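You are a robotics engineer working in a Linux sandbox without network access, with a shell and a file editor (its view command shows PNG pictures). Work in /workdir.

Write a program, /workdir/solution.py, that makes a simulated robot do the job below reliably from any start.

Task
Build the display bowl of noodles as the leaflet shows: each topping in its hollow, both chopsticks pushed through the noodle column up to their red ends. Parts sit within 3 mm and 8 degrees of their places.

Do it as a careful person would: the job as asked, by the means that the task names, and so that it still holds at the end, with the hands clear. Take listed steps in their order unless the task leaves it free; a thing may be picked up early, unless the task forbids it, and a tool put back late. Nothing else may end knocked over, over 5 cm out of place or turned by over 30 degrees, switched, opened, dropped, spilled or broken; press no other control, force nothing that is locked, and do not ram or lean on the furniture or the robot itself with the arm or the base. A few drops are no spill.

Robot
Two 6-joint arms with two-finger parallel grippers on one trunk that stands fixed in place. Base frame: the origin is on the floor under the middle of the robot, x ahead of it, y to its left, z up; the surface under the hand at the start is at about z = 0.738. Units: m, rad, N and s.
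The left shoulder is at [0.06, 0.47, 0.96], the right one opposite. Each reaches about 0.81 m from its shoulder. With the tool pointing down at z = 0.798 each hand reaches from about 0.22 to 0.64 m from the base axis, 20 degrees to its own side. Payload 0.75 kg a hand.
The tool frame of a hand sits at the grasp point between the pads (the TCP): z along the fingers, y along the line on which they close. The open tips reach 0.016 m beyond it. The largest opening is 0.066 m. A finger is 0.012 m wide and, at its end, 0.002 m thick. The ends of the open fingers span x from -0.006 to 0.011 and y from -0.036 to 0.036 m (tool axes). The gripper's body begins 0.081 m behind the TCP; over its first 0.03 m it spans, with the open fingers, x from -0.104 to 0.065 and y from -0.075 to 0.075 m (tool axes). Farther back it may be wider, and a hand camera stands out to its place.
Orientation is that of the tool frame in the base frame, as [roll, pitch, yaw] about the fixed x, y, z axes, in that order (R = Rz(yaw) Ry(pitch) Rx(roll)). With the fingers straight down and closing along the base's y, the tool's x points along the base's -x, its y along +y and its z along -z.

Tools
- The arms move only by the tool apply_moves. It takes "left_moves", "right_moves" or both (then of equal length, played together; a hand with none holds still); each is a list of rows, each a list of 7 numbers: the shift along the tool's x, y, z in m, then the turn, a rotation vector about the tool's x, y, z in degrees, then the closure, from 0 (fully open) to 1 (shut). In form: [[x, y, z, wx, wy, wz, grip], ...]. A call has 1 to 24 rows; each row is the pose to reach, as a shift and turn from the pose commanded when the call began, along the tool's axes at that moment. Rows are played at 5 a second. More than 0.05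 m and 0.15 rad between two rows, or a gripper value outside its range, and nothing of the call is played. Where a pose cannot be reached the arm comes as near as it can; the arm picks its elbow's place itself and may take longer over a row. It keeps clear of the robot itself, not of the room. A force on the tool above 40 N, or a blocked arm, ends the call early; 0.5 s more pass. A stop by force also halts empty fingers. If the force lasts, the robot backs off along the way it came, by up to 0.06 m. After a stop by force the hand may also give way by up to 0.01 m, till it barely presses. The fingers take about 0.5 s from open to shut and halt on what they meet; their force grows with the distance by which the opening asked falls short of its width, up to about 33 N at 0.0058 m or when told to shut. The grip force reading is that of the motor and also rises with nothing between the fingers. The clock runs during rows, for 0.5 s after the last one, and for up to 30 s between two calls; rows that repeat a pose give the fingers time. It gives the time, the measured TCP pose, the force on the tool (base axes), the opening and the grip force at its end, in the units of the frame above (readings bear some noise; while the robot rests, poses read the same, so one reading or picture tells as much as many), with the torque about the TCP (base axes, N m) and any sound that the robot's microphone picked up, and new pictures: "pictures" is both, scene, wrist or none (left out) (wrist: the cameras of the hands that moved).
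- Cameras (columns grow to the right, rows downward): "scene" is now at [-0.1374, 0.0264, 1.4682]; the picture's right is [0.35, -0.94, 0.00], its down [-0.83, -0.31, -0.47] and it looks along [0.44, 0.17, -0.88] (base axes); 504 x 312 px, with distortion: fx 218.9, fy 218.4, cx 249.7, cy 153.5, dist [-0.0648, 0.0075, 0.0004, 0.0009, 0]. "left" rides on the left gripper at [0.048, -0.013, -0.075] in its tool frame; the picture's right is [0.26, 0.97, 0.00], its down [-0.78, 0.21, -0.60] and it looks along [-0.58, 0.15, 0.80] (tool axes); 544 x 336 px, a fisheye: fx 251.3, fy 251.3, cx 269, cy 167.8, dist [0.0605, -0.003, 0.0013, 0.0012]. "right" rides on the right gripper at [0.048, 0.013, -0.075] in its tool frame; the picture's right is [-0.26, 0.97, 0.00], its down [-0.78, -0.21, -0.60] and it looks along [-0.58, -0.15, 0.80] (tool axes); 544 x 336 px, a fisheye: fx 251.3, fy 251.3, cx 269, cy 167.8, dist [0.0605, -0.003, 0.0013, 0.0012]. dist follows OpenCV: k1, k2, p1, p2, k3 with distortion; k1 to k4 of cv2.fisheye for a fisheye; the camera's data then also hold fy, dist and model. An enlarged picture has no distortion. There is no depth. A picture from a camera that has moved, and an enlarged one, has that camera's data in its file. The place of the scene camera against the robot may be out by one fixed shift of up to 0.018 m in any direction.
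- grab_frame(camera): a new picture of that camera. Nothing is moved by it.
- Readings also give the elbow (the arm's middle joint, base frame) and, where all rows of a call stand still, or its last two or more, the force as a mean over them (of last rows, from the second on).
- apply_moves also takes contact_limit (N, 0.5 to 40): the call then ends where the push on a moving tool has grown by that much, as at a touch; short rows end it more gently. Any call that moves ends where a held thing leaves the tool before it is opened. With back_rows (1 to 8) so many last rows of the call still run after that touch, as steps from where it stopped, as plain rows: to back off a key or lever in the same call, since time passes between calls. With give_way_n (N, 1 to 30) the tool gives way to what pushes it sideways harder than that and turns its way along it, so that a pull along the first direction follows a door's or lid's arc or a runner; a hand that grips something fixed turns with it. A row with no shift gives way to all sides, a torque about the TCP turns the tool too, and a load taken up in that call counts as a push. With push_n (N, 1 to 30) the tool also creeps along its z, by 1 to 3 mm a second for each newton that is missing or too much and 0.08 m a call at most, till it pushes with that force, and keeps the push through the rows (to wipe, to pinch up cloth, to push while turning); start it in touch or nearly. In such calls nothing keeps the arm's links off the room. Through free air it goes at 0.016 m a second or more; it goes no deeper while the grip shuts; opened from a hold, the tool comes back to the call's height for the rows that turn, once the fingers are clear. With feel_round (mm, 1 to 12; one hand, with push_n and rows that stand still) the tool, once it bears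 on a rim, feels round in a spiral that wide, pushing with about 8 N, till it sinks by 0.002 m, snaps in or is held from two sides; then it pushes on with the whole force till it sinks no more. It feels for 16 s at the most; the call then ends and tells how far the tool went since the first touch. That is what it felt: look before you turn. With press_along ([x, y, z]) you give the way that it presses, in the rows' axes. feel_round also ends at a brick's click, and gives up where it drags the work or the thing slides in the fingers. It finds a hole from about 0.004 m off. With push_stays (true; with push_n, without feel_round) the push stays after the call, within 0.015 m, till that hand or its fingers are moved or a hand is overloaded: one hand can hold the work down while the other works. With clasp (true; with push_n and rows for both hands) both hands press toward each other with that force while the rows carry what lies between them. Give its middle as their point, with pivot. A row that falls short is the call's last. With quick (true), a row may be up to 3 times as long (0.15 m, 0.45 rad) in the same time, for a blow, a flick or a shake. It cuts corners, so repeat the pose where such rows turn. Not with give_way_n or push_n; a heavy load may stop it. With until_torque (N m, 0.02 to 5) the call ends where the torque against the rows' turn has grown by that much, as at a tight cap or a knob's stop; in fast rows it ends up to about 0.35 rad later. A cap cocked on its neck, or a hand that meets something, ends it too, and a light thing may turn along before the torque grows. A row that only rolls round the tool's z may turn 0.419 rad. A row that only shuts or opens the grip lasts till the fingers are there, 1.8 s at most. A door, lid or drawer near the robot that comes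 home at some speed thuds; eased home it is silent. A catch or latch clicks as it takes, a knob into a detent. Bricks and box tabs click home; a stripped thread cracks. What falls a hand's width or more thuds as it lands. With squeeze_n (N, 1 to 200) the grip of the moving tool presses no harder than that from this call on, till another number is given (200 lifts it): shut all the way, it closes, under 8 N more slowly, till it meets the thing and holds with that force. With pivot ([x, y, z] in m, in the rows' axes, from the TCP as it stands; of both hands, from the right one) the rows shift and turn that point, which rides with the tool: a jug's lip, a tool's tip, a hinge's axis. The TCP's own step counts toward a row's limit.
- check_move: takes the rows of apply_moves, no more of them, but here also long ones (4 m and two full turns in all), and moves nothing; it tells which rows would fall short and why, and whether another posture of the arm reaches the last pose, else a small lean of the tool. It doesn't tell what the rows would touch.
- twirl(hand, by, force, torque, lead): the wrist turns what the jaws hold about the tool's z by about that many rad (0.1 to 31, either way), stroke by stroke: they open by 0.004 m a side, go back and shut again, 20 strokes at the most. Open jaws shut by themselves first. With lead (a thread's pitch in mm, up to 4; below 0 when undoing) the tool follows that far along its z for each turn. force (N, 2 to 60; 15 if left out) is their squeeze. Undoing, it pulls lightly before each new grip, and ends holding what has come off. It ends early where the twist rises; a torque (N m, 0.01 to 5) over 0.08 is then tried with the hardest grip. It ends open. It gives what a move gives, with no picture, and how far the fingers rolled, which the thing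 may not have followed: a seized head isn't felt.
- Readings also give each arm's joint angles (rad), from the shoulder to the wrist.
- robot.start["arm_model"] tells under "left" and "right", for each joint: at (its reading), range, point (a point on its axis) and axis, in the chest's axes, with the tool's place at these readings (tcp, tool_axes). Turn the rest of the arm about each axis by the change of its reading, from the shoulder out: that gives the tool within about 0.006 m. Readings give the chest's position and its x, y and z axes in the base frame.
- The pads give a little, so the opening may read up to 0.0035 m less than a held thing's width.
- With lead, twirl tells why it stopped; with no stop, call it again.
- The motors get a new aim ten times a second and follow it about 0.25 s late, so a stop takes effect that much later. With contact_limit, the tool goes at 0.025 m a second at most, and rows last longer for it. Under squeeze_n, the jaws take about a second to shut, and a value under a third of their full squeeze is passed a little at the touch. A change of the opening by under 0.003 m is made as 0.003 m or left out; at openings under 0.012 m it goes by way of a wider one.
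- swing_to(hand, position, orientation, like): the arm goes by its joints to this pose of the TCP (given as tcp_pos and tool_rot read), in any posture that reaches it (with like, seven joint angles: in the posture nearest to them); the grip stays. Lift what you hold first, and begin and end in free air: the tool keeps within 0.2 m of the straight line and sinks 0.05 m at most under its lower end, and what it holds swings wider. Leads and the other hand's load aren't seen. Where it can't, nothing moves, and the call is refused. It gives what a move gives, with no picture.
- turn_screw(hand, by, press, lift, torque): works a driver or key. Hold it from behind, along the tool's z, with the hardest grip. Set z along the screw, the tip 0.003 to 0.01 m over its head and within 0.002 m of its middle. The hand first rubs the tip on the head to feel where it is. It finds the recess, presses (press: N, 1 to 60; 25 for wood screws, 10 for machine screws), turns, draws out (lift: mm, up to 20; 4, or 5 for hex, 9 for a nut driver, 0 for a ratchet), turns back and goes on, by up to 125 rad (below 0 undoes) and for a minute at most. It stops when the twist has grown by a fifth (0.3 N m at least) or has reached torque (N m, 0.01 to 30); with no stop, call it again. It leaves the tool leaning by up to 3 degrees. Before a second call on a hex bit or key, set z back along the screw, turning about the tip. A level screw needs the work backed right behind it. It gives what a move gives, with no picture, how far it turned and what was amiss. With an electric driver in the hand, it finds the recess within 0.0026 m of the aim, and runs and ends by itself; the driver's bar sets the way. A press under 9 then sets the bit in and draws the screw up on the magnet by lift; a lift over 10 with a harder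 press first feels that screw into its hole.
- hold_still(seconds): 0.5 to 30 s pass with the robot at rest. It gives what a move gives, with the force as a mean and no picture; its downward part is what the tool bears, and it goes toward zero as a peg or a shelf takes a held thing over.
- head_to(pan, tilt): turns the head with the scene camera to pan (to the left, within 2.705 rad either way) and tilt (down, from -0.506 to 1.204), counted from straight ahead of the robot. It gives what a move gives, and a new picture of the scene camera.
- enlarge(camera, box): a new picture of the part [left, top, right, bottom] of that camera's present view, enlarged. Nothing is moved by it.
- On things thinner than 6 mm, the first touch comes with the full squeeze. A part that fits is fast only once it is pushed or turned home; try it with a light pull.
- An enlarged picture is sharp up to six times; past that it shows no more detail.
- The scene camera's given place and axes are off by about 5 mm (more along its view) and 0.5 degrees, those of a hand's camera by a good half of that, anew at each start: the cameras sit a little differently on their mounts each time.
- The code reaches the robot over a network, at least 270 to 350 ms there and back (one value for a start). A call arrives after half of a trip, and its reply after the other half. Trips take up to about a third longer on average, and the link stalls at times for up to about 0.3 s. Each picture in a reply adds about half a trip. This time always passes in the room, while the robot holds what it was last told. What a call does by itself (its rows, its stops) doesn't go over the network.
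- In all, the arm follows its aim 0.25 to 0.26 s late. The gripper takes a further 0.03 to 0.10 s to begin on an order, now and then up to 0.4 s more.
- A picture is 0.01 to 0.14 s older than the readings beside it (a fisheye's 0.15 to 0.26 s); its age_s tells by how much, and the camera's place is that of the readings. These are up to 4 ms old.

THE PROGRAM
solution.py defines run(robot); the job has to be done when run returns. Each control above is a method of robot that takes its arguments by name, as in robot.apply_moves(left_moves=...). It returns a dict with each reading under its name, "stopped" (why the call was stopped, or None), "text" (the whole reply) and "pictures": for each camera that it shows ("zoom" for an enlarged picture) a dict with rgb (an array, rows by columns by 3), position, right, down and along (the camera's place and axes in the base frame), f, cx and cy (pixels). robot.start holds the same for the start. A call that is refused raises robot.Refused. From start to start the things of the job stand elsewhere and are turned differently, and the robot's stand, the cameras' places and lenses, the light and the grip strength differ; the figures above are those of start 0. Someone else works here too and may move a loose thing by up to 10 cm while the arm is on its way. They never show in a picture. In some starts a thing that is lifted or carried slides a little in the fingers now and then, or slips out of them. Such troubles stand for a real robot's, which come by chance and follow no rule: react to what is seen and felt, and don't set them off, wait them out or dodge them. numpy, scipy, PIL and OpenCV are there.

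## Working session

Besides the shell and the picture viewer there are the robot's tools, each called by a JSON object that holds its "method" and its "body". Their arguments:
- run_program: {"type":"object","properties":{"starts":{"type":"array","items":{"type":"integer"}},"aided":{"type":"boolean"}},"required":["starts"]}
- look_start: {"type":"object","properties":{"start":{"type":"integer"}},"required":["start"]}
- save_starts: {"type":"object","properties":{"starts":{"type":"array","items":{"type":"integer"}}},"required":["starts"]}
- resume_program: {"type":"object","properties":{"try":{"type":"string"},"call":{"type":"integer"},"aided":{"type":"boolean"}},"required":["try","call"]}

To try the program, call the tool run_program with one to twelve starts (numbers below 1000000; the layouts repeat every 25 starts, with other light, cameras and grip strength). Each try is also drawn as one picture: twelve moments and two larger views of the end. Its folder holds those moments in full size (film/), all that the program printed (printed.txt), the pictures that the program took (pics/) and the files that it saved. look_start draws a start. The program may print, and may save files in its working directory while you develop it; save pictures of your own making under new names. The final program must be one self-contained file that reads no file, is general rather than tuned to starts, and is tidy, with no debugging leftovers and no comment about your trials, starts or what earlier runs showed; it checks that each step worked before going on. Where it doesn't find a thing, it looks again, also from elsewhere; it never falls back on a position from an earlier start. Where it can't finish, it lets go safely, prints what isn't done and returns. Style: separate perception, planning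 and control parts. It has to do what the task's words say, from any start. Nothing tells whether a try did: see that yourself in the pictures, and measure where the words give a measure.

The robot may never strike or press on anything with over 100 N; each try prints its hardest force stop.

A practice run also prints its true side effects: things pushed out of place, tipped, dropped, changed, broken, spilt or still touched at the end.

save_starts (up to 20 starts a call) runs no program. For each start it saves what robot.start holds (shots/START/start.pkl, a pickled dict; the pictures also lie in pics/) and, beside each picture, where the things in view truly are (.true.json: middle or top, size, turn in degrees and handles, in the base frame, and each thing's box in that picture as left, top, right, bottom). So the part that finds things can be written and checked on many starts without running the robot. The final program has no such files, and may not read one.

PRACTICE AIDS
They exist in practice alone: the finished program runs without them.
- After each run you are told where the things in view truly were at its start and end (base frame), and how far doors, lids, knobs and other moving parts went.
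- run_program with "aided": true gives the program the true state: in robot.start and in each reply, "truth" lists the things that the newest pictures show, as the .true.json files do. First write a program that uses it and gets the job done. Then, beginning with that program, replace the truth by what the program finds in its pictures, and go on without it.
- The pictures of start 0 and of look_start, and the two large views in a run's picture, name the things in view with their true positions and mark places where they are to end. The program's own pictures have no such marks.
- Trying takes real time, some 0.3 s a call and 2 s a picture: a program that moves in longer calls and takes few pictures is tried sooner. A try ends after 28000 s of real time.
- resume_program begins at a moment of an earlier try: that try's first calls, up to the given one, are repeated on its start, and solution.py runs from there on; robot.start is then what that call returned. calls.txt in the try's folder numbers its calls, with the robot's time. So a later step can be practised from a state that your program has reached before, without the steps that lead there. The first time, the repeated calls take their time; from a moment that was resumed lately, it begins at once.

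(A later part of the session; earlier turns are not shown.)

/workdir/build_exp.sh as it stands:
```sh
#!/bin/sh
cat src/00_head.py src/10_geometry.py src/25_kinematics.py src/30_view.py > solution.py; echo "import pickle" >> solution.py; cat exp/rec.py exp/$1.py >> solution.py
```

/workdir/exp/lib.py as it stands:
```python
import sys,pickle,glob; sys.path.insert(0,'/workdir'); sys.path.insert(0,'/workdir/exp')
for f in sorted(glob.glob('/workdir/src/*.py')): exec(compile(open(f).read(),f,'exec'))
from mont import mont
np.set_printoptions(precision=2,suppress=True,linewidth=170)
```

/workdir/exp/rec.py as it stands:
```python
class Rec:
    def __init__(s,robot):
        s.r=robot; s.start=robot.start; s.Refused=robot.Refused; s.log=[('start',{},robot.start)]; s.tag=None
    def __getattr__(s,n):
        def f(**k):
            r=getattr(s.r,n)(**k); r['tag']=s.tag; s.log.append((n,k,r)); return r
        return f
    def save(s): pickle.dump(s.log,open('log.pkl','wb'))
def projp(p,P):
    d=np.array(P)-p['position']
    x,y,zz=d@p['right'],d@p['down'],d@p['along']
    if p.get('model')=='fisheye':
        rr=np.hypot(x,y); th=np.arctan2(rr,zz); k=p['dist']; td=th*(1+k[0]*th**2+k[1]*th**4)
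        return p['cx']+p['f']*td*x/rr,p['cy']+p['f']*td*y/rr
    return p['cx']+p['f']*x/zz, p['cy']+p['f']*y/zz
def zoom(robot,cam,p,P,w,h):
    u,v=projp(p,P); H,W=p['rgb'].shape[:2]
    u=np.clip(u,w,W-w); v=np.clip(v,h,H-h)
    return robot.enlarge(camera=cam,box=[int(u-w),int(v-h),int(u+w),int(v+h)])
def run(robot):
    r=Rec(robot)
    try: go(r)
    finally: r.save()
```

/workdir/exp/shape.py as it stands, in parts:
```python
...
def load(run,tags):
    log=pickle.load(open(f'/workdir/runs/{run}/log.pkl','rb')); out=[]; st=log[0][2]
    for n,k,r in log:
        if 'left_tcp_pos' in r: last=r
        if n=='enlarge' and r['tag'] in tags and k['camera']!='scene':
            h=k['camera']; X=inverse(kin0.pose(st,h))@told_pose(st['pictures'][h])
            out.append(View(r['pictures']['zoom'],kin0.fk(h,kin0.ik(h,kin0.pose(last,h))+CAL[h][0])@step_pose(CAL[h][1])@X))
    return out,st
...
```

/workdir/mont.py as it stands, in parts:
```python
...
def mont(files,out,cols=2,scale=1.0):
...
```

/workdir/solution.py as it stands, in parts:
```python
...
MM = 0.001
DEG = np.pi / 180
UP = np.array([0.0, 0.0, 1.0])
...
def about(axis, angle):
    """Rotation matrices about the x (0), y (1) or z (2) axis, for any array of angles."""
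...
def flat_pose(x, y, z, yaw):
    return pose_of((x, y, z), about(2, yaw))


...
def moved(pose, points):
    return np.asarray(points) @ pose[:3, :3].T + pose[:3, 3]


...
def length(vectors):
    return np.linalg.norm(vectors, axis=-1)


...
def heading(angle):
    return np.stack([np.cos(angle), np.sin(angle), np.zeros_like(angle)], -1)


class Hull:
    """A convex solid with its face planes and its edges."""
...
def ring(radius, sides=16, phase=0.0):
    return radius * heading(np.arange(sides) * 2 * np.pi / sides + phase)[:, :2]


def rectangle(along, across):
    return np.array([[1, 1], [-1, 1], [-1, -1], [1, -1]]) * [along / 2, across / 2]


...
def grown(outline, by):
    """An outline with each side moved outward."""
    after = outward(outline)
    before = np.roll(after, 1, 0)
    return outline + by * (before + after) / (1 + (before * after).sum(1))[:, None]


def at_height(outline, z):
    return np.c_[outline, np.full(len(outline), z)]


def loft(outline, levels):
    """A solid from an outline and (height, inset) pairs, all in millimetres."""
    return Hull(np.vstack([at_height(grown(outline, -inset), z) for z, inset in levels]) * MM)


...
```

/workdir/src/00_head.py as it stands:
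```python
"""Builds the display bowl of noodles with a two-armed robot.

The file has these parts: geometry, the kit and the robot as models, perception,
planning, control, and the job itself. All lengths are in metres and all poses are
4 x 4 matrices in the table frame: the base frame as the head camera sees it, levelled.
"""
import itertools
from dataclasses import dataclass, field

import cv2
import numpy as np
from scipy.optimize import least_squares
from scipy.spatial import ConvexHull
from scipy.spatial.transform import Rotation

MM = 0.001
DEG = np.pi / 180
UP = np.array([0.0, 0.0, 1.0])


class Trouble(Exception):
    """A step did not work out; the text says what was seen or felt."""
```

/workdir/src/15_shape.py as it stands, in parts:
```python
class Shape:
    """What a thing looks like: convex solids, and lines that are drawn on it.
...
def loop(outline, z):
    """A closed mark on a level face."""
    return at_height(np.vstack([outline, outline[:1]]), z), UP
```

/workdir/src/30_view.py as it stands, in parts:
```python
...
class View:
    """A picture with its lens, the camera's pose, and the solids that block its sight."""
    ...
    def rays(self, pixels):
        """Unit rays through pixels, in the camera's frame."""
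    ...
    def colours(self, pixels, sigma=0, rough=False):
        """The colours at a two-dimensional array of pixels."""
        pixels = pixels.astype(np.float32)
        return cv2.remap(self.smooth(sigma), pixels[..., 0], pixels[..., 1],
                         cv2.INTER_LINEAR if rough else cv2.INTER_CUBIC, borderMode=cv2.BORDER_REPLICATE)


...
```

View /workdir/pics/a.png

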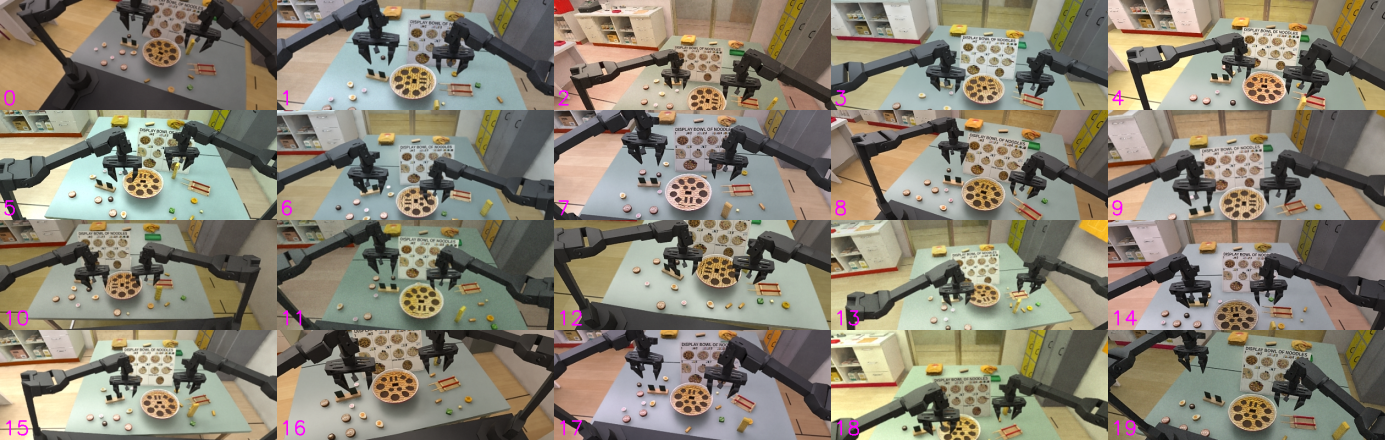

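{"method": "run_program", "body": {"starts": [0,2,3,4,5,8,11,13,15,16,17,18], "aided": true}}

```text
start 0: the program ran to its end; ended at 43 s after 121 calls; force stops 0; side effects: none; picture: runs/010_start0/film.png
truly, at the start (base frame, m): red display bowl middle [0.474, 0.082, 0.78], turned 80.0 degrees; plastic pork slice middle [0.301, 0.304, 0.746], turned -176.0 degrees; plastic pork slice middle [0.43, 0.375, 0.746], turned -58.0 degrees; plastic pork slice middle [0.285, 0.459, 0.746], turned -4.0 degrees; plastic egg half middle [0.451, 0.288, 0.747], turned 123.0 degrees; plastic egg half middle [0.454, 0.548, 0.747], turned 28.0 degrees; plastic fish cake middle [0.351, 0.423, 0.746], turned -89.0 degrees; plastic fish cake middle [0.386, 0.586, 0.746], turned -51.0 degrees; plastic mushroom middle [0.619, 0.395, 0.748], turned 133.0 degrees; plastic sweetcorn heap middle [0.241, -0.057, 0.746], turned 156.0 degrees; plastic butter cube middle [0.213, -0.284, 0.746], turned 86.0 degrees; plastic spring onion heap middle [0.303, -0.173, 0.746], turned 148.0 degrees; plastic bamboo shoot middle [0.252, 0.111, 0.746], turned -42.0 degrees; plastic bamboo shoot middle [0.388, -0.167, 0.746], turned -106.0 degrees; plastic seaweed sheet middle [0.524, 0.312, 0.776], turned -90.0 degrees; plastic seaweed sheet middle [0.524, 0.392, 0.776], turned -90.0 degrees
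truly, at the end (base frame, m): red display bowl middle [0.474, 0.082, 0.78], turned 80.0 degrees; plastic pork slice middle [0.301, 0.304, 0.746], turned -176.0 degrees; plastic pork slice middle [0.43, 0.375, 0.746], turned -58.0 degrees; plastic pork slice middle [0.285, 0.459, 0.746], turned -4.0 degrees; plastic egg half middle [0.451, 0.288, 0.747], turned 123.0 degrees; plastic egg half middle [0.454, 0.548, 0.747], turned 28.0 degrees; plastic fish cake middle [0.351, 0.423, 0.746], turned -89.0 degrees; plastic fish cake middle [0.386, 0.586, 0.746], turned -51.0 degrees; plastic mushroom middle [0.619, 0.395, 0.748], turned 133.0 degrees; plastic sweetcorn heap middle [0.241, -0.057, 0.746], turned 156.0 degrees; plastic butter cube middle [0.213, -0.284, 0.746], turned 86.0 degrees; plastic spring onion heap middle [0.303, -0.173, 0.746], turned 148.0 degrees; plastic bamboo shoot middle [0.252, 0.111, 0.746], turned -42.0 degrees; plastic bamboo shoot middle [0.388, -0.167, 0.746], turned -106.0 degrees; plastic seaweed sheet middle [0.524, 0.312, 0.776], turned -90.0 degrees; plastic seaweed sheet middle [0.524, 0.392, 0.776], turned -90.0 degrees
[ 64.67583437 164.81963595] [436.13957399 234.54581375]
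[ 95.18681662 108.85458661] [405.29868289 175.72820354]
0.15 0 [True, True, True, True, True, False, True]
0.15 -0.5 [True, True, True, True, True, True, True]
0.15 -1.0 [True, True, True, True, True, True, True]
0.17 0 ['y 0.034 m and 0.0 rad; no clear posture reaches the last pose from here; it does with the tool turned by [-0.192, 0.192, 0.0] rad about the base axes)', 't by 0.066 m and 0.0 rad; no clear posture reaches the last pose from here; it does with the tool turned by [0.0, 0.262, 0.0] rad about the base axes)', 'by 0.072 m and 0.0 rad; no clear posture reaches the last pose from here; it does with the tool turned by [0.314, 0.419, 0.0] rad about the base axes)', 'every row is in reach', 'every row is in reach', 'every row is in reach', 't by 0.074 m and 0.0 rad; no clear posture reaches the last pose from here; it does with the tool turned by [0.0, 0.262, 0.0] rad about the base axes)']
0.17 -0.5 [True, True, True, True, True, True, True]
0.17 -1.0 [True, True, True, True, True, True, True]
0.19 0 [False, False, True, False, False, False, True]
0.19 -0.5 [True, True, True, False, True, False, True]
0.19 -1.0 [True, True, True, True, True, True, True]
0.21 0 [False, False, True, False, False, False, False]
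0.21 -0.5 [False, False, True, False, False, False, True]
0.21 -1.0 [True, True, True, True, True, True, True]
0.24 0 [False, False, False, False, False, False, False]
0.24 -0.5 [False, False, True, False, False, False, False]
0.24 -1.0 [True, True, True, True, True, True, True]
{'stopped': None, 'text': "left hand would fall short: row 2 (row 2: the arm would meet the robot's body; short by 0.093 m and 0.0 rad; no clear posture reaches the last pose from here)", 'left hand would fall short': "row 2 (row 2: the arm would meet the robot's body; short by 0.093 m and 0.0 rad; no clear posture reaches the last pose from here)", 'pictures': {}, 'tag': 'finger'}

start 2: the program ran to its end; ended at 14 s after 16 calls; force stops 0; side effects: none; picture: runs/010_start2/film.png
truly, at the start (base frame, m): red display bowl middle [0.44, 0.017, 0.786], turned 176.0 degrees; plastic pork slice middle [0.548, 0.536, 0.752], turned -106.0 degrees; plastic pork slice middle [0.393, 0.275, 0.752], turned -89.0 degrees; plastic pork slice middle [0.397, 0.48, 0.752], turned 17.0 degrees; plastic egg half middle [0.635, 0.473, 0.753], turned -55.0 degrees; plastic egg half middle [0.497, 0.374, 0.753], turned 81.0 degrees; plastic fish cake middle [0.382, 0.38, 0.752], turned 108.0 degrees; plastic fish cake middle [0.552, 0.261, 0.752], turned -36.0 degrees; plastic mushroom middle [0.286, 0.242, 0.754], turned -52.0 degrees; plastic sweetcorn heap middle [0.351, -0.429, 0.752], turned 103.0 degrees; plastic butter cube middle [0.671, -0.134, 0.752], turned 18.0 degrees; plastic spring onion heap middle [0.398, -0.278, 0.752], turned 12.0 degrees; plastic bamboo shoot middle [0.344, -0.201, 0.752], turned 171.0 degrees; plastic bamboo shoot middle [0.358, -0.347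, 0.752], turned -16.0 degrees; plastic seaweed sheet middle [0.642, 0.284, 0.782], turned -83.0 degrees; plastic seaweed sheet middle [0.633, 0.363, 0.782], turned -83.0 degrees
truly, at the end (base frame, m): red display bowl middle [0.44, 0.017, 0.786], turned 176.0 degrees; plastic pork slice middle [0.548, 0.536, 0.752], turned -106.0 degrees; plastic pork slice middle [0.393, 0.275, 0.752], turned -89.0 degrees; plastic pork slice middle [0.397, 0.48, 0.752], turned 17.0 degrees; plastic egg half middle [0.635, 0.473, 0.753], turned -55.0 degrees; plastic egg half middle [0.497, 0.374, 0.753], turned 81.0 degrees; plastic fish cake middle [0.382, 0.38, 0.752], turned 108.0 degrees; plastic fish cake middle [0.552, 0.261, 0.752], turned -36.0 degrees; plastic mushroom middle [0.286, 0.242, 0.754], turned -52.0 degrees; plastic sweetcorn heap middle [0.351, -0.429, 0.752], turned 103.0 degrees; plastic spring onion heap middle [0.398, -0.278, 0.752], turned 12.0 degrees; plastic bamboo shoot middle [0.344, -0.201, 0.752], turned 171.0 degrees; plastic bamboo shoot middle [0.358, -0.347, 0.752], turned -16.0 degrees; plastic seaweed sheet middle [0.642, 0.284, 0.782], turned -83.0 degrees; plastic seaweed sheet middle [0.633, 0.363, 0.782], turned -83.0 degrees; plastic noodle column middle [0.477, -0.433, 0.809], turned -36.0 degrees
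[ 62.35775568 164.15136902] [437.70353087 234.36851272]
[ 93.32376523 107.84639875] [406.33654854 175.08217474]

start 3: the program ran to its end; ended at 15 s after 17 calls; force stops 0; side effects: none; picture: runs/010_start3/film.png
truly, at the start (base frame, m): red display bowl middle [0.566, -0.005, 0.775], turned -168.0 degrees; plastic pork slice middle [0.357, 0.069, 0.741], turned 109.0 degrees; plastic pork slice middle [0.739, 0.375, 0.741], turned 155.0 degrees; plastic pork slice middle [0.403, 0.542, 0.741], turned 111.0 degrees; plastic egg half middle [0.419, 0.209, 0.742], turned -96.0 degrees; plastic egg half middle [0.507, 0.403, 0.742], turned -96.0 degrees; plastic fish cake middle [0.328, 0.422, 0.741], turned 75.0 degrees; plastic fish cake middle [0.552, 0.211, 0.741], turned 40.0 degrees; plastic mushroom middle [0.387, 0.314, 0.743], turned -52.0 degrees; plastic sweetcorn heap middle [0.749, -0.336, 0.741], turned -10.0 degrees; plastic butter cube middle [0.377, -0.257, 0.741], turned -105.0 degrees; plastic spring onion heap middle [0.449, -0.484, 0.741], turned 177.0 degrees; plastic bamboo shoot middle [0.675, -0.257, 0.741], turned 140.0 degrees; plastic bamboo shoot middle [0.35, -0.164, 0.741], turned 131.0 degrees; plastic seaweed sheet middle [0.621, 0.249, 0.771], turned -100.0 degrees; plastic seaweed sheet middle [0.635, 0.328, 0.771], turned -100.0 degrees
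truly, at the end (base frame, m): red display bowl middle [0.566, -0.005, 0.775], turned -168.0 degrees; plastic pork slice middle [0.357, 0.069, 0.741], turned 109.0 degrees; plastic pork slice middle [0.739, 0.375, 0.741], turned 155.0 degrees; plastic pork slice middle [0.403, 0.542, 0.741], turned 111.0 degrees; plastic egg half middle [0.419, 0.209, 0.742], turned -96.0 degrees; plastic egg half middle [0.507, 0.403, 0.742], turned -96.0 degrees; plastic fish cake middle [0.328, 0.422, 0.741], turned 75.0 degrees; plastic fish cake middle [0.552, 0.211, 0.741], turned 40.0 degrees; plastic mushroom middle [0.387, 0.314, 0.743], turned -52.0 degrees; plastic sweetcorn heap middle [0.749, -0.336, 0.741], turned -10.0 degrees; plastic butter cube middle [0.377, -0.257, 0.741], turned -105.0 degrees; plastic spring onion heap middle [0.449, -0.484, 0.741], turned 177.0 degrees; plastic bamboo shoot middle [0.675, -0.257, 0.741], turned 140.0 degrees; plastic bamboo shoot middle [0.35, -0.164, 0.741], turned 131.0 degrees; plastic seaweed sheet middle [0.621, 0.249, 0.771], turned -100.0 degrees; plastic seaweed sheet middle [0.635, 0.328, 0.771], turned -100.0 degrees
[ 24.77488204 168.08150705] [475.35677489 252.83369731]
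[61.57464443 99.83288492] [438.07520224 181.31596497]

start 4: the program ran to its end; ended at 15 s after 17 calls; force stops 0; side effects: none; picture: runs/010_start4/film.png
truly, at the start (base frame, m): red display bowl middle [0.487, 0.05, 0.788], turned -87.0 degrees; plastic pork slice middle [0.355, 0.487, 0.754], turned 11.0 degrees; plastic pork slice middle [0.688, 0.379, 0.754], turned -116.0 degrees; plastic pork slice middle [0.35, 0.393, 0.754], turned 15.0 degrees; plastic egg half middle [0.634, 0.297, 0.755], turned -11.0 degrees; plastic egg half middle [0.288, 0.184, 0.755], turned 159.0 degrees; plastic fish cake middle [0.669, -0.116, 0.754], turned 42.0 degrees; plastic fish cake middle [0.432, 0.349, 0.754], turned -87.0 degrees; plastic mushroom middle [0.372, 0.225, 0.756], turned 136.0 degrees; plastic sweetcorn heap middle [0.606, -0.187, 0.754], turned 29.0 degrees; plastic butter cube middle [0.416, -0.444, 0.754], turned -114.0 degrees; plastic spring onion heap middle [0.341, -0.272, 0.754], turned 118.0 degrees; plastic bamboo shoot middle [0.284, -0.263, 0.754], turned 84.0 degrees; plastic bamboo shoot middle [0.341, -0.355, 0.754], turned 113.0 degrees; plastic seaweed sheet middle [0.547, 0.324, 0.784], turned -85.0 degrees; plastic seaweed sheet middle [0.54, 0.404, 0.784], turned -85.0 degrees
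truly, at the end (base frame, m): red display bowl middle [0.487, 0.05, 0.788], turned -87.0 degrees; plastic pork slice middle [0.355, 0.487, 0.754], turned 11.0 degrees; plastic pork slice middle [0.688, 0.379, 0.754], turned -116.0 degrees; plastic pork slice middle [0.35, 0.393, 0.754], turned 15.0 degrees; plastic egg half middle [0.634, 0.297, 0.755], turned -11.0 degrees; plastic egg half middle [0.288, 0.184, 0.755], turned 159.0 degrees; plastic fish cake middle [0.669, -0.116, 0.754], turned 42.0 degrees; plastic fish cake middle [0.432, 0.349, 0.754], turned -87.0 degrees; plastic mushroom middle [0.372, 0.225, 0.756], turned 136.0 degrees; plastic sweetcorn heap middle [0.606, -0.187, 0.754], turned 29.0 degrees; plastic butter cube middle [0.416, -0.444, 0.754], turned -114.0 degrees; plastic spring onion heap middle [0.341, -0.272, 0.754], turned 118.0 degrees; plastic bamboo shoot middle [0.284, -0.263, 0.754], turned 84.0 degrees; plastic bamboo shoot middle [0.341, -0.355, 0.754], turned 113.0 degrees; plastic seaweed sheet middle [0.547, 0.324, 0.784], turned -85.0 degrees; plastic seaweed sheet middle [0.54, 0.404, 0.784], turned -85.0 degrees
[ 29.06950561 165.3571335 ] [472.02737663 248.21417892]
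[65.66481679 99.01182558] [435.03391153 178.29173296]

start 5: the program ran to its end; ended at 14 s after 16 calls; force stops 0; side effects: none; picture: runs/010_start5/film.png
truly, at the start (base frame, m): red display bowl middle [0.469, -0.035, 0.778], turned -98.0 degrees; plastic pork slice middle [0.27, 0.151, 0.744], turned 79.0 degrees; plastic pork slice middle [0.414, 0.45, 0.744], turned 25.0 degrees; plastic pork slice middle [0.368, 0.259, 0.744], turned 129.0 degrees; plastic egg half middle [0.257, 0.084, 0.745], turned -171.0 degrees; plastic egg half middle [0.578, 0.338, 0.745], turned -80.0 degrees; plastic fish cake middle [0.621, 0.133, 0.744], turned -101.0 degrees; plastic fish cake middle [0.639, 0.257, 0.744], turned -87.0 degrees; plastic mushroom middle [0.374, 0.178, 0.746], turned 162.0 degrees; plastic sweetcorn heap middle [0.364, -0.374, 0.744], turned -163.0 degrees; plastic butter cube middle [0.281, -0.401, 0.744], turned 58.0 degrees; plastic spring onion heap middle [0.29, -0.215, 0.744], turned -110.0 degrees; plastic bamboo shoot middle [0.223, -0.214, 0.744], turned 135.0 degrees; plastic bamboo shoot middle [0.235, -0.327, 0.744], turned -43.0 degrees; plastic seaweed sheet middle [0.464, 0.191, 0.774], turned -110.0 degrees; plastic seaweed sheet middle [0.492, 0.266, 0.774], turned -110.0 degrees
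truly, at the end (base frame, m): red display bowl middle [0.469, -0.035, 0.778], turned -98.0 degrees; plastic pork slice middle [0.27, 0.151, 0.744], turned 79.0 degrees; plastic pork slice middle [0.414, 0.45, 0.744], turned 25.0 degrees; plastic pork slice middle [0.368, 0.259, 0.744], turned 129.0 degrees; plastic egg half middle [0.257, 0.084, 0.745], turned -171.0 degrees; plastic egg half middle [0.578, 0.338, 0.745], turned -80.0 degrees; plastic fish cake middle [0.621, 0.133, 0.744], turned -101.0 degrees; plastic fish cake middle [0.639, 0.257, 0.744], turned -87.0 degrees; plastic mushroom middle [0.374, 0.178, 0.746], turned 162.0 degrees; plastic sweetcorn heap middle [0.364, -0.374, 0.744], turned -163.0 degrees; plastic butter cube middle [0.281, -0.401, 0.744], turned 58.0 degrees; plastic spring onion heap middle [0.29, -0.215, 0.744], turned -110.0 degrees; plastic bamboo shoot middle [0.223, -0.214, 0.744], turned 135.0 degrees; plastic bamboo shoot middle [0.235, -0.327, 0.744], turned -43.0 degrees; plastic seaweed sheet middle [0.464, 0.191, 0.774], turned -110.0 degrees; plastic seaweed sheet middle [0.492, 0.266, 0.774], turned -110.0 degrees
[ 43.51517908 166.23065683] [456.5386921  243.80046095]
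[ 77.31244598 103.82715732] [422.29693025 178.33987303]

start 8: the program ran to its end; ended at 13 s after 16 calls; force stops 0; side effects: none; picture: runs/010_start8/film.png
truly, at the start (base frame, m): red display bowl middle [0.428, 0.11, 0.773], turned -93.0 degrees; plastic pork slice middle [0.442, 0.532, 0.738], turned -65.0 degrees; plastic pork slice middle [0.308, 0.62, 0.738], turned -71.0 degrees; plastic pork slice middle [0.395, 0.442, 0.738], turned 78.0 degrees; plastic egg half middle [0.278, 0.325, 0.739], turned 81.0 degrees; plastic egg half middle [0.295, 0.514, 0.739], turned 68.0 degrees; plastic fish cake middle [0.42, 0.367, 0.738], turned 68.0 degrees; plastic fish cake middle [0.348, 0.303, 0.738], turned -129.0 degrees; plastic mushroom middle [0.618, 0.438, 0.741], turned 74.0 degrees; plastic sweetcorn heap middle [0.263, -0.151, 0.738], turned 129.0 degrees; plastic butter cube middle [0.296, -0.222, 0.738], turned -165.0 degrees; plastic spring onion heap middle [0.55, -0.29, 0.738], turned 60.0 degrees; plastic bamboo shoot middle [0.554, -0.087, 0.739], turned 26.0 degrees; plastic bamboo shoot middle [0.313, -0.336, 0.739], turned -80.0 degrees; plastic seaweed sheet middle [0.51, 0.312, 0.768], turned -84.0 degrees; plastic seaweed sheet middle [0.502, 0.392, 0.768], turned -84.0 degrees
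truly, at the end (base frame, m): red display bowl middle [0.428, 0.11, 0.773], turned -93.0 degrees; plastic pork slice middle [0.442, 0.532, 0.738], turned -65.0 degrees; plastic pork slice middle [0.308, 0.62, 0.738], turned -71.0 degrees; plastic pork slice middle [0.395, 0.442, 0.738], turned 78.0 degrees; plastic egg half middle [0.278, 0.325, 0.739], turned 81.0 degrees; plastic egg half middle [0.295, 0.514, 0.739], turned 68.0 degrees; plastic fish cake middle [0.42, 0.367, 0.738], turned 68.0 degrees; plastic fish cake middle [0.348, 0.303, 0.738], turned -129.0 degrees; plastic mushroom middle [0.618, 0.438, 0.741], turned 74.0 degrees; plastic sweetcorn heap middle [0.263, -0.151, 0.738], turned 129.0 degrees; plastic butter cube middle [0.296, -0.222, 0.738], turned -165.0 degrees; plastic spring onion heap middle [0.55, -0.29, 0.738], turned 60.0 degrees; plastic bamboo shoot middle [0.554, -0.087, 0.739], turned 26.0 degrees; plastic bamboo shoot middle [0.313, -0.336, 0.739], turned -80.0 degrees; plastic seaweed sheet middle [0.51, 0.312, 0.768], turned -84.0 degrees; plastic seaweed sheet middle [0.502, 0.392, 0.768], turned -84.0 degrees
[ 38.64772784 168.08095928] [462.30922561 247.92455757]
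[ 73.2474008  103.82015722] [427.33262577 180.58634846]

start 11: the program ran to its end; ended at 14 s after 16 calls; force stops 0; side effects: none; picture: runs/010_start11/film.png
truly, at the start (base frame, m): red display bowl middle [0.398, 0.034, 0.781], turned 91.0 degrees; plastic pork slice middle [0.625, 0.403, 0.747], turned -12.0 degrees; plastic pork slice middle [0.281, 0.359, 0.747], turned -18.0 degrees; plastic pork slice middle [0.538, 0.408, 0.747], turned -119.0 degrees; plastic egg half middle [0.332, 0.57, 0.748], turned 173.0 degrees; plastic egg half middle [0.591, 0.073, 0.748], turned 115.0 degrees; plastic fish cake middle [0.452, 0.354, 0.747], turned -81.0 degrees; plastic fish cake middle [0.251, 0.429, 0.747], turned -52.0 degrees; plastic mushroom middle [0.644, 0.271, 0.749], turned 87.0 degrees; plastic sweetcorn heap middle [0.352, -0.406, 0.746], turned -168.0 degrees; plastic butter cube middle [0.494, -0.411, 0.746], turned 23.0 degrees; plastic spring onion heap middle [0.294, -0.418, 0.746], turned 9.0 degrees; plastic bamboo shoot middle [0.327, -0.289, 0.747], turned -76.0 degrees; plastic bamboo shoot middle [0.461, -0.367, 0.747], turned 96.0 degrees; plastic seaweed sheet middle [0.521, 0.238, 0.776], turned -88.0 degrees; plastic seaweed sheet middle [0.519, 0.318, 0.776], turned -88.0 degrees
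truly, at the end (base frame, m): red display bowl middle [0.398, 0.034, 0.781], turned 91.0 degrees; plastic pork slice middle [0.625, 0.403, 0.747], turned -12.0 degrees; plastic pork slice middle [0.281, 0.359, 0.747], turned -18.0 degrees; plastic pork slice middle [0.538, 0.408, 0.747], turned -119.0 degrees; plastic egg half middle [0.332, 0.57, 0.748], turned 173.0 degrees; plastic egg half middle [0.591, 0.073, 0.748], turned 115.0 degrees; plastic fish cake middle [0.452, 0.354, 0.747], turned -81.0 degrees; plastic fish cake middle [0.251, 0.429, 0.747], turned -52.0 degrees; plastic mushroom middle [0.644, 0.271, 0.749], turned 87.0 degrees; plastic sweetcorn heap middle [0.352, -0.406, 0.746], turned -168.0 degrees; plastic butter cube middle [0.494, -0.411, 0.746], turned 23.0 degrees; plastic spring onion heap middle [0.294, -0.418, 0.746], turned 9.0 degrees; plastic bamboo shoot middle [0.327, -0.289, 0.747], turned -76.0 degrees; plastic bamboo shoot middle [0.461, -0.367, 0.747], turned 96.0 degrees; plastic seaweed sheet middle [0.521, 0.238, 0.776], turned -88.0 degrees; plastic seaweed sheet middle [0.519, 0.318, 0.776], turned -88.0 degrees
[ 40.04644426 166.15951279] [459.85500386 244.99346101]
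[ 74.46673504 102.90407221] [424.96549233 178.50773376]

start 13: the program ran to its end; ended at 13 s after 16 calls; force stops 0; side effects: none; picture: runs/010_start13/film.png
truly, at the start (base frame, m): red display bowl middle [0.576, -0.166, 0.778], turned 103.0 degrees; plastic pork slice middle [0.32, -0.034, 0.743], turned -30.0 degrees; plastic pork slice middle [0.396, 0.206, 0.743], turned -148.0 degrees; plastic pork slice middle [0.509, 0.139, 0.743], turned 69.0 degrees; plastic egg half middle [0.293, 0.27, 0.744], turned 59.0 degrees; plastic egg half middle [0.618, 0.259, 0.744], turned -25.0 degrees; plastic fish cake middle [0.48, 0.071, 0.743], turned -78.0 degrees; plastic fish cake middle [0.396, 0.119, 0.743], turned -158.0 degrees; plastic mushroom middle [0.324, 0.101, 0.746], turned -70.0 degrees; plastic sweetcorn heap middle [0.461, -0.527, 0.743], turned -156.0 degrees; plastic butter cube middle [0.704, -0.42, 0.743], turned -9.0 degrees; plastic spring onion heap middle [0.5, -0.617, 0.743], turned 123.0 degrees; plastic bamboo shoot middle [0.501, -0.389, 0.744], turned 163.0 degrees; plastic bamboo shoot middle [0.445, -0.469, 0.744], turned -160.0 degrees; plastic seaweed sheet middle [0.592, 0.048, 0.773], turned -86.0 degrees; plastic seaweed sheet middle [0.586, 0.127, 0.773], turned -86.0 degrees
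truly, at the end (base frame, m): red display bowl middle [0.576, -0.166, 0.778], turned 103.0 degrees; plastic pork slice middle [0.32, -0.034, 0.743], turned -30.0 degrees; plastic pork slice middle [0.396, 0.206, 0.743], turned -148.0 degrees; plastic pork slice middle [0.509, 0.139, 0.743], turned 69.0 degrees; plastic egg half middle [0.293, 0.27, 0.744], turned 59.0 degrees; plastic egg half middle [0.618, 0.259, 0.744], turned -25.0 degrees; plastic fish cake middle [0.48, 0.071, 0.743], turned -78.0 degrees; plastic fish cake middle [0.396, 0.119, 0.743], turned -158.0 degrees; plastic mushroom middle [0.324, 0.101, 0.746], turned -70.0 degrees; plastic sweetcorn heap middle [0.461, -0.527, 0.743], turned -156.0 degrees; plastic butter cube middle [0.704, -0.42, 0.743], turned -9.0 degrees; plastic spring onion heap middle [0.5, -0.617, 0.743], turned 123.0 degrees; plastic bamboo shoot middle [0.501, -0.389, 0.744], turned 163.0 degrees; plastic bamboo shoot middle [0.445, -0.469, 0.744], turned -160.0 degrees; plastic seaweed sheet middle [0.592, 0.048, 0.773], turned -86.0 degrees; plastic seaweed sheet middle [0.586, 0.127, 0.773], turned -86.0 degrees
[ 58.16044751 165.66662301] [441.75789459 237.77276567]
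[ 89.54813758 107.72173039] [409.94838467 176.95251895]

start 15: the program ran to its end; ended at 14 s after 16 calls; force stops 0; side effects: none; picture: runs/010_start15/film.png
truly, at the start (base frame, m): red display bowl middle [0.444, -0.116, 0.786], turned -85.0 degrees; plastic pork slice middle [0.338, 0.37, 0.751], turned -178.0 degrees; plastic pork slice middle [0.277, 0.09, 0.751], turned 125.0 degrees; plastic pork slice middle [0.348, 0.181, 0.751], turned -12.0 degrees; plastic egg half middle [0.41, 0.097, 0.752], turned 128.0 degrees; plastic egg half middle [0.623, 0.337, 0.752], turned -94.0 degrees; plastic fish cake middle [0.652, 0.098, 0.751], turned -63.0 degrees; plastic fish cake middle [0.353, 0.293, 0.751], turned -107.0 degrees; plastic mushroom middle [0.294, 0.255, 0.754], turned 158.0 degrees; plastic sweetcorn heap middle [0.653, -0.278, 0.751], turned 91.0 degrees; plastic butter cube middle [0.461, -0.357, 0.751], turned 49.0 degrees; plastic spring onion heap middle [0.332, -0.349, 0.751], turned 146.0 degrees; plastic bamboo shoot middle [0.495, -0.288, 0.752], turned -142.0 degrees; plastic bamboo shoot middle [0.431, -0.526, 0.752], turned 176.0 degrees; plastic seaweed sheet middle [0.532, 0.184, 0.781], turned -69.0 degrees; plastic seaweed sheet middle [0.504, 0.259, 0.781], turned -69.0 degrees
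truly, at the end (base frame, m): red display bowl middle [0.444, -0.116, 0.786], turned -85.0 degrees; plastic pork slice middle [0.338, 0.37, 0.751], turned -178.0 degrees; plastic pork slice middle [0.277, 0.09, 0.751], turned 125.0 degrees; plastic pork slice middle [0.348, 0.181, 0.751], turned -12.0 degrees; plastic egg half middle [0.41, 0.097, 0.752], turned 128.0 degrees; plastic egg half middle [0.623, 0.337, 0.752], turned -94.0 degrees; plastic fish cake middle [0.652, 0.098, 0.751], turned -63.0 degrees; plastic fish cake middle [0.353, 0.293, 0.751], turned -107.0 degrees; plastic mushroom middle [0.294, 0.255, 0.754], turned 158.0 degrees; plastic sweetcorn heap middle [0.653, -0.278, 0.751], turned 91.0 degrees; plastic butter cube middle [0.461, -0.357, 0.751], turned 49.0 degrees; plastic spring onion heap middle [0.332, -0.349, 0.751], turned 146.0 degrees; plastic bamboo shoot middle [0.495, -0.288, 0.752], turned -142.0 degrees; plastic bamboo shoot middle [0.431, -0.526, 0.752], turned 176.0 degrees; plastic seaweed sheet middle [0.532, 0.184, 0.781], turned -69.0 degrees; plastic seaweed sheet middle [0.504, 0.259, 0.781], turned -69.0 degrees
[ 59.02000317 163.84823418] [442.35207336 235.77980851]
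[ 90.59803823 106.40308032] [410.46274029 175.19844377]

start 16: the program ran to its end; ended at 14 s after 17 calls; force stops 0; side effects: none; picture: runs/010_start16/film.png
truly, at the start (base frame, m): red display bowl middle [0.496, -0.043, 0.787], turned -93.0 degrees; plastic pork slice middle [0.502, 0.392, 0.753], turned 31.0 degrees; plastic pork slice middle [0.27, 0.231, 0.753], turned 169.0 degrees; plastic pork slice middle [0.368, 0.258, 0.753], turned -4.0 degrees; plastic egg half middle [0.291, 0.075, 0.754], turned -142.0 degrees; plastic egg half middle [0.363, 0.163, 0.754], turned -142.0 degrees; plastic fish cake middle [0.613, 0.201, 0.753], turned -60.0 degrees; plastic fish cake middle [0.445, 0.227, 0.753], turned 114.0 degrees; plastic mushroom middle [0.265, 0.33, 0.755], turned 169.0 degrees; plastic sweetcorn heap middle [0.358, -0.46, 0.753], turned 168.0 degrees; plastic butter cube middle [0.314, -0.39, 0.753], turned -101.0 degrees; plastic spring onion heap middle [0.297, -0.317, 0.753], turned -36.0 degrees; plastic bamboo shoot middle [0.382, -0.279, 0.753], turned 107.0 degrees; plastic bamboo shoot middle [0.604, -0.304, 0.753], turned -65.0 degrees; plastic seaweed sheet middle [0.531, 0.212, 0.783], turned -83.0 degrees; plastic seaweed sheet middle [0.521, 0.291, 0.783], turned -83.0 degrees
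truly, at the end (base frame, m): red display bowl middle [0.496, -0.043, 0.787], turned -93.0 degrees; plastic pork slice middle [0.502, 0.392, 0.753], turned 31.0 degrees; plastic pork slice middle [0.27, 0.231, 0.753], turned 169.0 degrees; plastic pork slice middle [0.368, 0.258, 0.753], turned -4.0 degrees; plastic egg half middle [0.291, 0.075, 0.754], turned -142.0 degrees; plastic egg half middle [0.363, 0.163, 0.754], turned -142.0 degrees; plastic fish cake middle [0.613, 0.201, 0.753], turned -60.0 degrees; plastic fish cake middle [0.445, 0.227, 0.753], turned 114.0 degrees; plastic mushroom middle [0.265, 0.33, 0.755], turned 169.0 degrees; plastic sweetcorn heap middle [0.358, -0.46, 0.753], turned 168.0 degrees; plastic butter cube middle [0.314, -0.39, 0.753], turned -101.0 degrees; plastic spring onion heap middle [0.297, -0.317, 0.753], turned -36.0 degrees; plastic bamboo shoot middle [0.382, -0.279, 0.753], turned 107.0 degrees; plastic bamboo shoot middle [0.604, -0.304, 0.753], turned -65.0 degrees; plastic seaweed sheet middle [0.531, 0.212, 0.783], turned -83.0 degrees; plastic seaweed sheet middle [0.521, 0.291, 0.783], turned -83.0 degrees
[ 15.92293254 166.2045575 ] [484.05037893 253.85164343]
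[54.51321955 96.06558138] [444.9279809 179.920391 ]

start 17: the program ran to its end; ended at 15 s after 16 calls; force stops 0; side effects: none; picture: runs/010_start17/film.png
truly, at the start (base frame, m): red display bowl middle [0.442, 0.088, 0.782], turned -90.0 degrees; plastic pork slice middle [0.325, 0.387, 0.747], turned 66.0 degrees; plastic pork slice middle [0.483, 0.469, 0.747], turned 115.0 degrees; plastic pork slice middle [0.263, 0.477, 0.747], turned -5.0 degrees; plastic egg half middle [0.411, 0.349, 0.748], turned -14.0 degrees; plastic egg half middle [0.667, 0.33, 0.748], turned 52.0 degrees; plastic fish cake middle [0.402, 0.412, 0.747], turned 129.0 degrees; plastic fish cake middle [0.33, 0.526, 0.747], turned 133.0 degrees; plastic mushroom middle [0.57, 0.512, 0.75], turned 150.0 degrees; plastic sweetcorn heap middle [0.369, -0.292, 0.747], turned -7.0 degrees; plastic butter cube middle [0.578, -0.081, 0.747], turned 113.0 degrees; plastic spring onion heap middle [0.356, -0.119, 0.747], turned 179.0 degrees; plastic bamboo shoot middle [0.449, -0.094, 0.748], turned 129.0 degrees; plastic bamboo shoot middle [0.252, 0.076, 0.748], turned -32.0 degrees; plastic seaweed sheet middle [0.529, 0.309, 0.777], turned -86.0 degrees; plastic seaweed sheet middle [0.523, 0.388, 0.777], turned -86.0 degrees
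truly, at the end (base frame, m): red display bowl middle [0.442, 0.088, 0.782], turned -90.0 degrees; plastic pork slice middle [0.325, 0.387, 0.747], turned 66.0 degrees; plastic pork slice middle [0.483, 0.469, 0.747], turned 115.0 degrees; plastic pork slice middle [0.263, 0.477, 0.747], turned -5.0 degrees; plastic egg half middle [0.411, 0.349, 0.748], turned -14.0 degrees; plastic egg half middle [0.667, 0.33, 0.748], turned 52.0 degrees; plastic fish cake middle [0.402, 0.412, 0.747], turned 129.0 degrees; plastic fish cake middle [0.33, 0.526, 0.747], turned 133.0 degrees; plastic mushroom middle [0.57, 0.512, 0.75], turned 150.0 degrees; plastic sweetcorn heap middle [0.369, -0.292, 0.747], turned -7.0 degrees; plastic butter cube middle [0.578, -0.081, 0.747], turned 113.0 degrees; plastic spring onion heap middle [0.356, -0.119, 0.747], turned 179.0 degrees; plastic bamboo shoot middle [0.449, -0.094, 0.748], turned 129.0 degrees; plastic bamboo shoot middle [0.252, 0.076, 0.748], turned -32.0 degrees; plastic seaweed sheet middle [0.529, 0.309, 0.777], turned -86.0 degrees; plastic seaweed sheet middle [0.523, 0.388, 0.777], turned -86.0 degrees
[ 40.56412279 166.31133937] [460.358955   245.06431828]
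[ 75.08960408 103.08479608] [425.44384061 178.60040697]

start 18: the program ran to its end; ended at 15 s after 17 calls; force stops 0; side effects: none; picture: runs/010_start18/film.png
truly, at the start (base frame, m): red display bowl middle [0.502, -0.007, 0.786], turned -93.0 degrees; plastic pork slice middle [0.416, 0.364, 0.752], turned -99.0 degrees; plastic pork slice middle [0.332, 0.238, 0.752], turned 164.0 degrees; plastic pork slice middle [0.414, 0.447, 0.752], turned -29.0 degrees; plastic egg half middle [0.31, -0.1, 0.753], turned -159.0 degrees; plastic egg half middle [0.684, 0.279, 0.753], turned -109.0 degrees; plastic fish cake middle [0.304, 0.106, 0.752], turned 31.0 degrees; plastic fish cake middle [0.31, 0.008, 0.752], turned 169.0 degrees; plastic mushroom middle [0.6, 0.377, 0.754], turned -114.0 degrees; plastic sweetcorn heap middle [0.382, -0.324, 0.752], turned -123.0 degrees; plastic butter cube middle [0.451, -0.197, 0.752], turned 162.0 degrees; plastic spring onion heap middle [0.297, -0.422, 0.752], turned 28.0 degrees; plastic bamboo shoot middle [0.638, -0.311, 0.752], turned -4.0 degrees; plastic bamboo shoot middle [0.313, -0.334, 0.752], turned 125.0 degrees; plastic seaweed sheet middle [0.577, 0.195, 0.782], turned -74.0 degrees; plastic seaweed sheet middle [0.555, 0.272, 0.782], turned -74.0 degrees
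truly, at the end (base frame, m): red display bowl middle [0.502, -0.007, 0.786], turned -93.0 degrees; plastic pork slice middle [0.416, 0.364, 0.752], turned -99.0 degrees; plastic pork slice middle [0.332, 0.238, 0.752], turned 164.0 degrees; plastic pork slice middle [0.414, 0.447, 0.752], turned -29.0 degrees; plastic egg half middle [0.31, -0.1, 0.753], turned -159.0 degrees; plastic egg half middle [0.684, 0.279, 0.753], turned -109.0 degrees; plastic fish cake middle [0.304, 0.106, 0.752], turned 31.0 degrees; plastic fish cake middle [0.31, 0.008, 0.752], turned 169.0 degrees; plastic mushroom middle [0.6, 0.377, 0.754], turned -114.0 degrees; plastic sweetcorn heap middle [0.382, -0.324, 0.752], turned -123.0 degrees; plastic butter cube middle [0.451, -0.197, 0.752], turned 162.0 degrees; plastic spring onion heap middle [0.297, -0.422, 0.752], turned 28.0 degrees; plastic bamboo shoot middle [0.638, -0.311, 0.752], turned -4.0 degrees; plastic bamboo shoot middle [0.313, -0.334, 0.752], turned 125.0 degrees; plastic seaweed sheet middle [0.577, 0.195, 0.782], turned -74.0 degrees; plastic seaweed sheet middle [0.555, 0.272, 0.782], turned -74.0 degrees
[ 28.30097541 166.42778229] [471.92330256 249.48316472]
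[64.93957257 99.89346026] [434.79862936 179.36759426]
```

```bash
cd /workdir
cat > src/20_kit.py <<'E'
# ======================================================================================
# The kit as a model (sizes in millimetres; each part's origin is the middle of its foot)
# ======================================================================================

def sixteen_sides(radius):
    return ring(radius, 16, np.pi / 16)


def egg_outline(half_length, half_width):
    angle = np.arange(20) * np.pi / 10
    return np.c_[half_length * np.cos(angle), half_width * np.sin(angle) * (1 - 0.2 * np.cos(angle))]


def cut_square(side, cut):
    quarter = np.array([[side / 2, side / 2 - cut], [side / 2 - cut, side / 2]])
    return np.vstack([quarter @ about(2, k * np.pi / 2)[:2, :2].T for k in range(4)])


def bevelled(outline, height, bevel, inset):
    return loft(outline, [(0, 0), (height - bevel, 0), (height, inset)])


def spiral(radius, pitch, width, z, until):
    angle = np.arange(-50, until, 12) * DEG
    middle = radius - pitch * angle / (2 * np.pi)
    return [(at_height((middle + side)[:, None] * heading(angle)[:, :2], z), UP) for side in (width / 2, -width / 2)]


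def square_rod(sections):
    """A rod along x from (x, side) pairs."""
    return Hull(np.vstack([np.c_[np.full(4, x), rectangle(side, side)] for x, side in sections]) * MM)


@dataclass(eq=False)
class Kind:
    """A kind of part.

    turns: in how many equal turns about z it fills its place. looks: in how many it
    looks the same. grips: the directions across which it can be held. grip_at: where
    along x and z the fingertips take it. rest: its origin's height over the table.
    """
    name: str
    count: int
    outline: np.ndarray
    shape: Shape
    turns: int
    looks: int
    grips: tuple
    grip_at: tuple = (0.0, 8.5 * MM)
    rest: float = 0.0

    @property
    def height(self):
        return self.shape.corners[:, 2].max()

    @property
    def radius(self):
        return length(self.outline).max() * MM

    def width(self, direction):
        return np.ptp(self.outline @ heading(direction)[:2]) * MM


def topping(name, count, outline, top, marks, turns, looks, grips, **more):
    return Kind(name, count, outline, Shape([bevelled(outline, *top)], marks), turns, looks, grips, **more)


ALL_FLATS = tuple(np.arange(8) * np.pi / 8)
SQUARE_FLATS = (0.0, np.pi / 2)
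ACROSS = (np.pi / 2,)
HOLE_HEIGHTS = (101.0, 116.0)
RECESS_FLOOR = 9.6 * MM

FISH = topping('fish cake', 2, sixteen_sides(15), (15.6, 1.1, 1.1), spiral(8.89, 4.49, 2.25, 15.6, 480),
               16, 1, ALL_FLATS)
BAMBOO = topping('bamboo shoot', 2, rectangle(40, 15), (16.6, 2.0, 1.5), [], 2, 2, SQUARE_FLATS)
EGG = topping('egg half', 2, egg_outline(25, 18), (17.6, 1.0, 0.9),
              [loop(egg_outline(23.9, 16.75), 17.6)] + [loop(ring(r, 32) - [4.47, 0], 17.6) for r in (11.73, 7.65)],
              1, 1, ACROSS, grip_at=(-3.9 * MM, 9.0 * MM))
PORK = topping('pork slice', 3, sixteen_sides(25), (15.6, 1.1, 1.1),
               [loop(ring(22.37, 48), 15.6)] + spiral(19.29, 9.7, 3.0, 15.6, 560), 16, 1, ALL_FLATS)
ONION = topping('spring onion', 1, cut_square(32, 3.6), (14.6, 2.4, 1.6), [], 4, 4, SQUARE_FLATS)
BUTTER = topping('butter cube', 1, rectangle(16, 16), (15.6, 1.6, 1.5), [], 4, 4, SQUARE_FLATS,
                 grip_at=(0.0, 9.5 * MM))
CORN = Kind('sweetcorn', 1, sixteen_sides(21), Shape(
    [loft(sixteen_sides(21), [(0, 0), (14.55, 0)])],
    [loop(sixteen_sides(21), 14.55), loop(rectangle(17.66, 17.66), 14.55)]), 4, 4, ALL_FLATS)
MUSHROOM = Kind('mushroom', 1, sixteen_sides(18), Shape(
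    [loft(sixteen_sides(18), [(0, 0), (13.5, 0), (17.1, 2.1), (20, 6)])],
    [loop(ring(1, 12) * np.tile([11.36, 2.77], 6)[:, None], 20)]), 16, 2, ALL_FLATS)
SEAWEED = Kind('seaweed sheet', 2, rectangle(42, 4), Shape(
    [bevelled(rectangle(42, 4), 68, 1.5, 0.85)], flat=True), 2, 2, ACROSS, (0.0, 48 * MM), 4 * MM)
COLUMN = Kind('noodle column', 1, rectangle(36, 24), Shape(
    [Hull(np.vstack([at_height(rectangle(36, across), z) for z, across in ((0, 24), (122.7, 24), (131, 12.4))]) * MM)],
    [(np.c_[np.full(5, 18 * end), loop(rectangle(6.5, 6.5) + [0, z], 0)[0][:, :2]], np.array([end, 0.0, 0.0]))
     for end in (1, -1) for z in HOLE_HEIGHTS], flat=True), 2, 2, SQUARE_FLATS, (0.0, 108 * MM))
CHOPSTICK = Kind('chopstick', 2, rectangle(200, 8) + [20, 0], Shape(
    [square_rod([(0, 8), (120, 8)]), square_rod([(0, 5.5), (-50, 5.5), (-80, 3)])], flat=True),
    1, 1, ACROSS, (45 * MM, -2.5 * MM), 22 * MM)

TOPPINGS = (FISH, BAMBOO, EGG, PORK, CORN, ONION, MUSHROOM, BUTTER)
KINDS = TOPPINGS + (SEAWEED, COLUMN, CHOPSTICK)

BOWL_RADIUS = 135 * MM
NOODLE_RADIUS = 119 * MM
RIM_HEIGHT = 13.7 * MM
SURFACE_HEIGHT = 71.3 * MM


@dataclass(eq=False)
class Hollow:
    """A place in the bowl, whose origin is the middle of the noodles' surface."""
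    kind: Kind
    mouth: np.ndarray
    depth: float
    play: float

    @property
    def outline(self):
        return moved(self.mouth, at_height(grown(self.kind.outline, self.play), 0) * MM)[:, :2] / MM


def hollow(kind, x, y, yaw, depth=5.0, play=0.5):
    return Hollow(kind, flat_pose(x * MM, y * MM, 0, yaw * DEG), depth * MM, play)


HOLLOWS = [
    hollow(FISH, -26.15, -28.27, 6.2, play=0.6), hollow(FISH, 20.0, -30.3, 6.2, play=0.6),
    hollow(BAMBOO, -22.1, 58.2, 90), hollow(BAMBOO, 8.0, 58.2, 90),
    hollow(EGG, 49.45, -70.97, 124.9), hollow(EGG, 80.55, -31.15, 159.1),
    hollow(PORK, -87.15, 5.96, 176.0, play=0.93), hollow(PORK, -67.0, -56.22, -140.0, play=0.93),
    hollow(PORK, -9.35, -86.94, -96.1, play=0.93),
    hollow(CORN, 85.55, 25.91, 16.85, play=0.84), hollow(ONION, 52.3, 62.3, 50),
    hollow(MUSHROOM, -65.4, 61.02, 5.3, play=0.7),
    hollow(SEAWEED, 27.6, 96.6, -16.1, depth=14), hollow(SEAWEED, -27.6, 96.6, 16.1, depth=14),
    hollow(COLUMN, -0.05, 7.9, 0, depth=18)]
BOWL = Shape([], [loop(each.outline, 0) for each in HOLLOWS])

LEAFLET = ((FISH, BAMBOO), (EGG, PORK), (CORN, ONION, MUSHROOM), (BUTTER,), (SEAWEED,), (COLUMN,), (CHOPSTICK,))


E
cat > exp/d10.py <<'E'
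exec(open('/workdir/exp/lib.py').read())
STARTS=[0,2,3,4,5,8,11,13,15,16,17,18]
def load10(s):
    log=pickle.load(open(f'/workdir/runs/010_start{s}/log.pkl','rb')); Z=lambda t:[r['pictures']['zoom'] for n,k,r in log if n=='enlarge' and r['tag']==t]
    raw=[r for n,k,r in log if n=='grab_frame'][0]['pictures']['scene']; tr={}
    for n,k,r in log:
        for t in r.get('truth',[]): tr[(t['name'],tuple(t['centre']))]=t
    return dict(raw=raw,tiles=Z('tile'),bowl=Z('bowl'),finger=Z('finger'),truth=list(tr.values()),log=log)
E
cat >> src/30_view.py <<'E'
def mosaic(whole, tiles):
    """Joins enlarged parts of a view into one view, in the colours of the whole."""
    views = [View(tile, whole.pose) for tile in tiles]
    focal = np.mean([view.focal[0] for view in views])
    corners = np.vstack([(np.array([[0, 0], view.size - 1]) - view.centre) / view.focal for view in views]) * focal
    centre, size = -corners.min(0), np.ptp(corners, axis=0).astype(int)
    grid = np.stack(np.meshgrid(np.arange(size[0]), np.arange(size[1])), -1)
    total, weight = np.zeros((size[1], size[0], 3), np.float32), np.zeros((size[1], size[0]), np.float32)
    for view in views:
        sparse = np.stack(np.meshgrid(*(np.arange(12, n - 12, 8) for n in view.size)), -1)
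        wanted = whole.colours(whole.pixels(view.rays(sparse)), 1.0).reshape(-1, 3)
        shown = view.colours(sparse, round(1.2 * view.focal[0] / whole.focal[0], 1)).reshape(-1, 3)
        gain = np.median((wanted + 1) / (shown + 1), 0)
        pixels = (grid - centre) / focal * view.focal + view.centre
        share = np.clip(np.minimum(pixels, view.size - 1 - pixels).min(-1), 0, 12) ** 2
        total += view.colours(pixels) * (gain * share[..., None])
        weight += share
    rgb = total / np.maximum(weight, 1e-3)[..., None]
    return View({'rgb': rgb, 'f': focal, 'cx': centre[0], 'cy': centre[1]}, whole.pose)


E
cat > /tmp/v.py <<'E'
exec(open('/workdir/exp/d10.py').read())
ims=[]
for s in (13,16):
    d=load10(s); m=mosaic(View(d['raw']),d['tiles']); print(m.size,m.focal,m.eye,len(d['truth'])); ims.append(m.rgb.clip(0,255).astype(np.uint8)[...,::-1])
mont(ims,'pics/a.png',1,0.8)
E
python3 /tmp/v.py
```

```text
[1549  557] [867.1 867.1] [-0.11 -0.    1.49] 16
[1895  615] [1047.86 1047.86] [-0.11 -0.    1.49] 16
```

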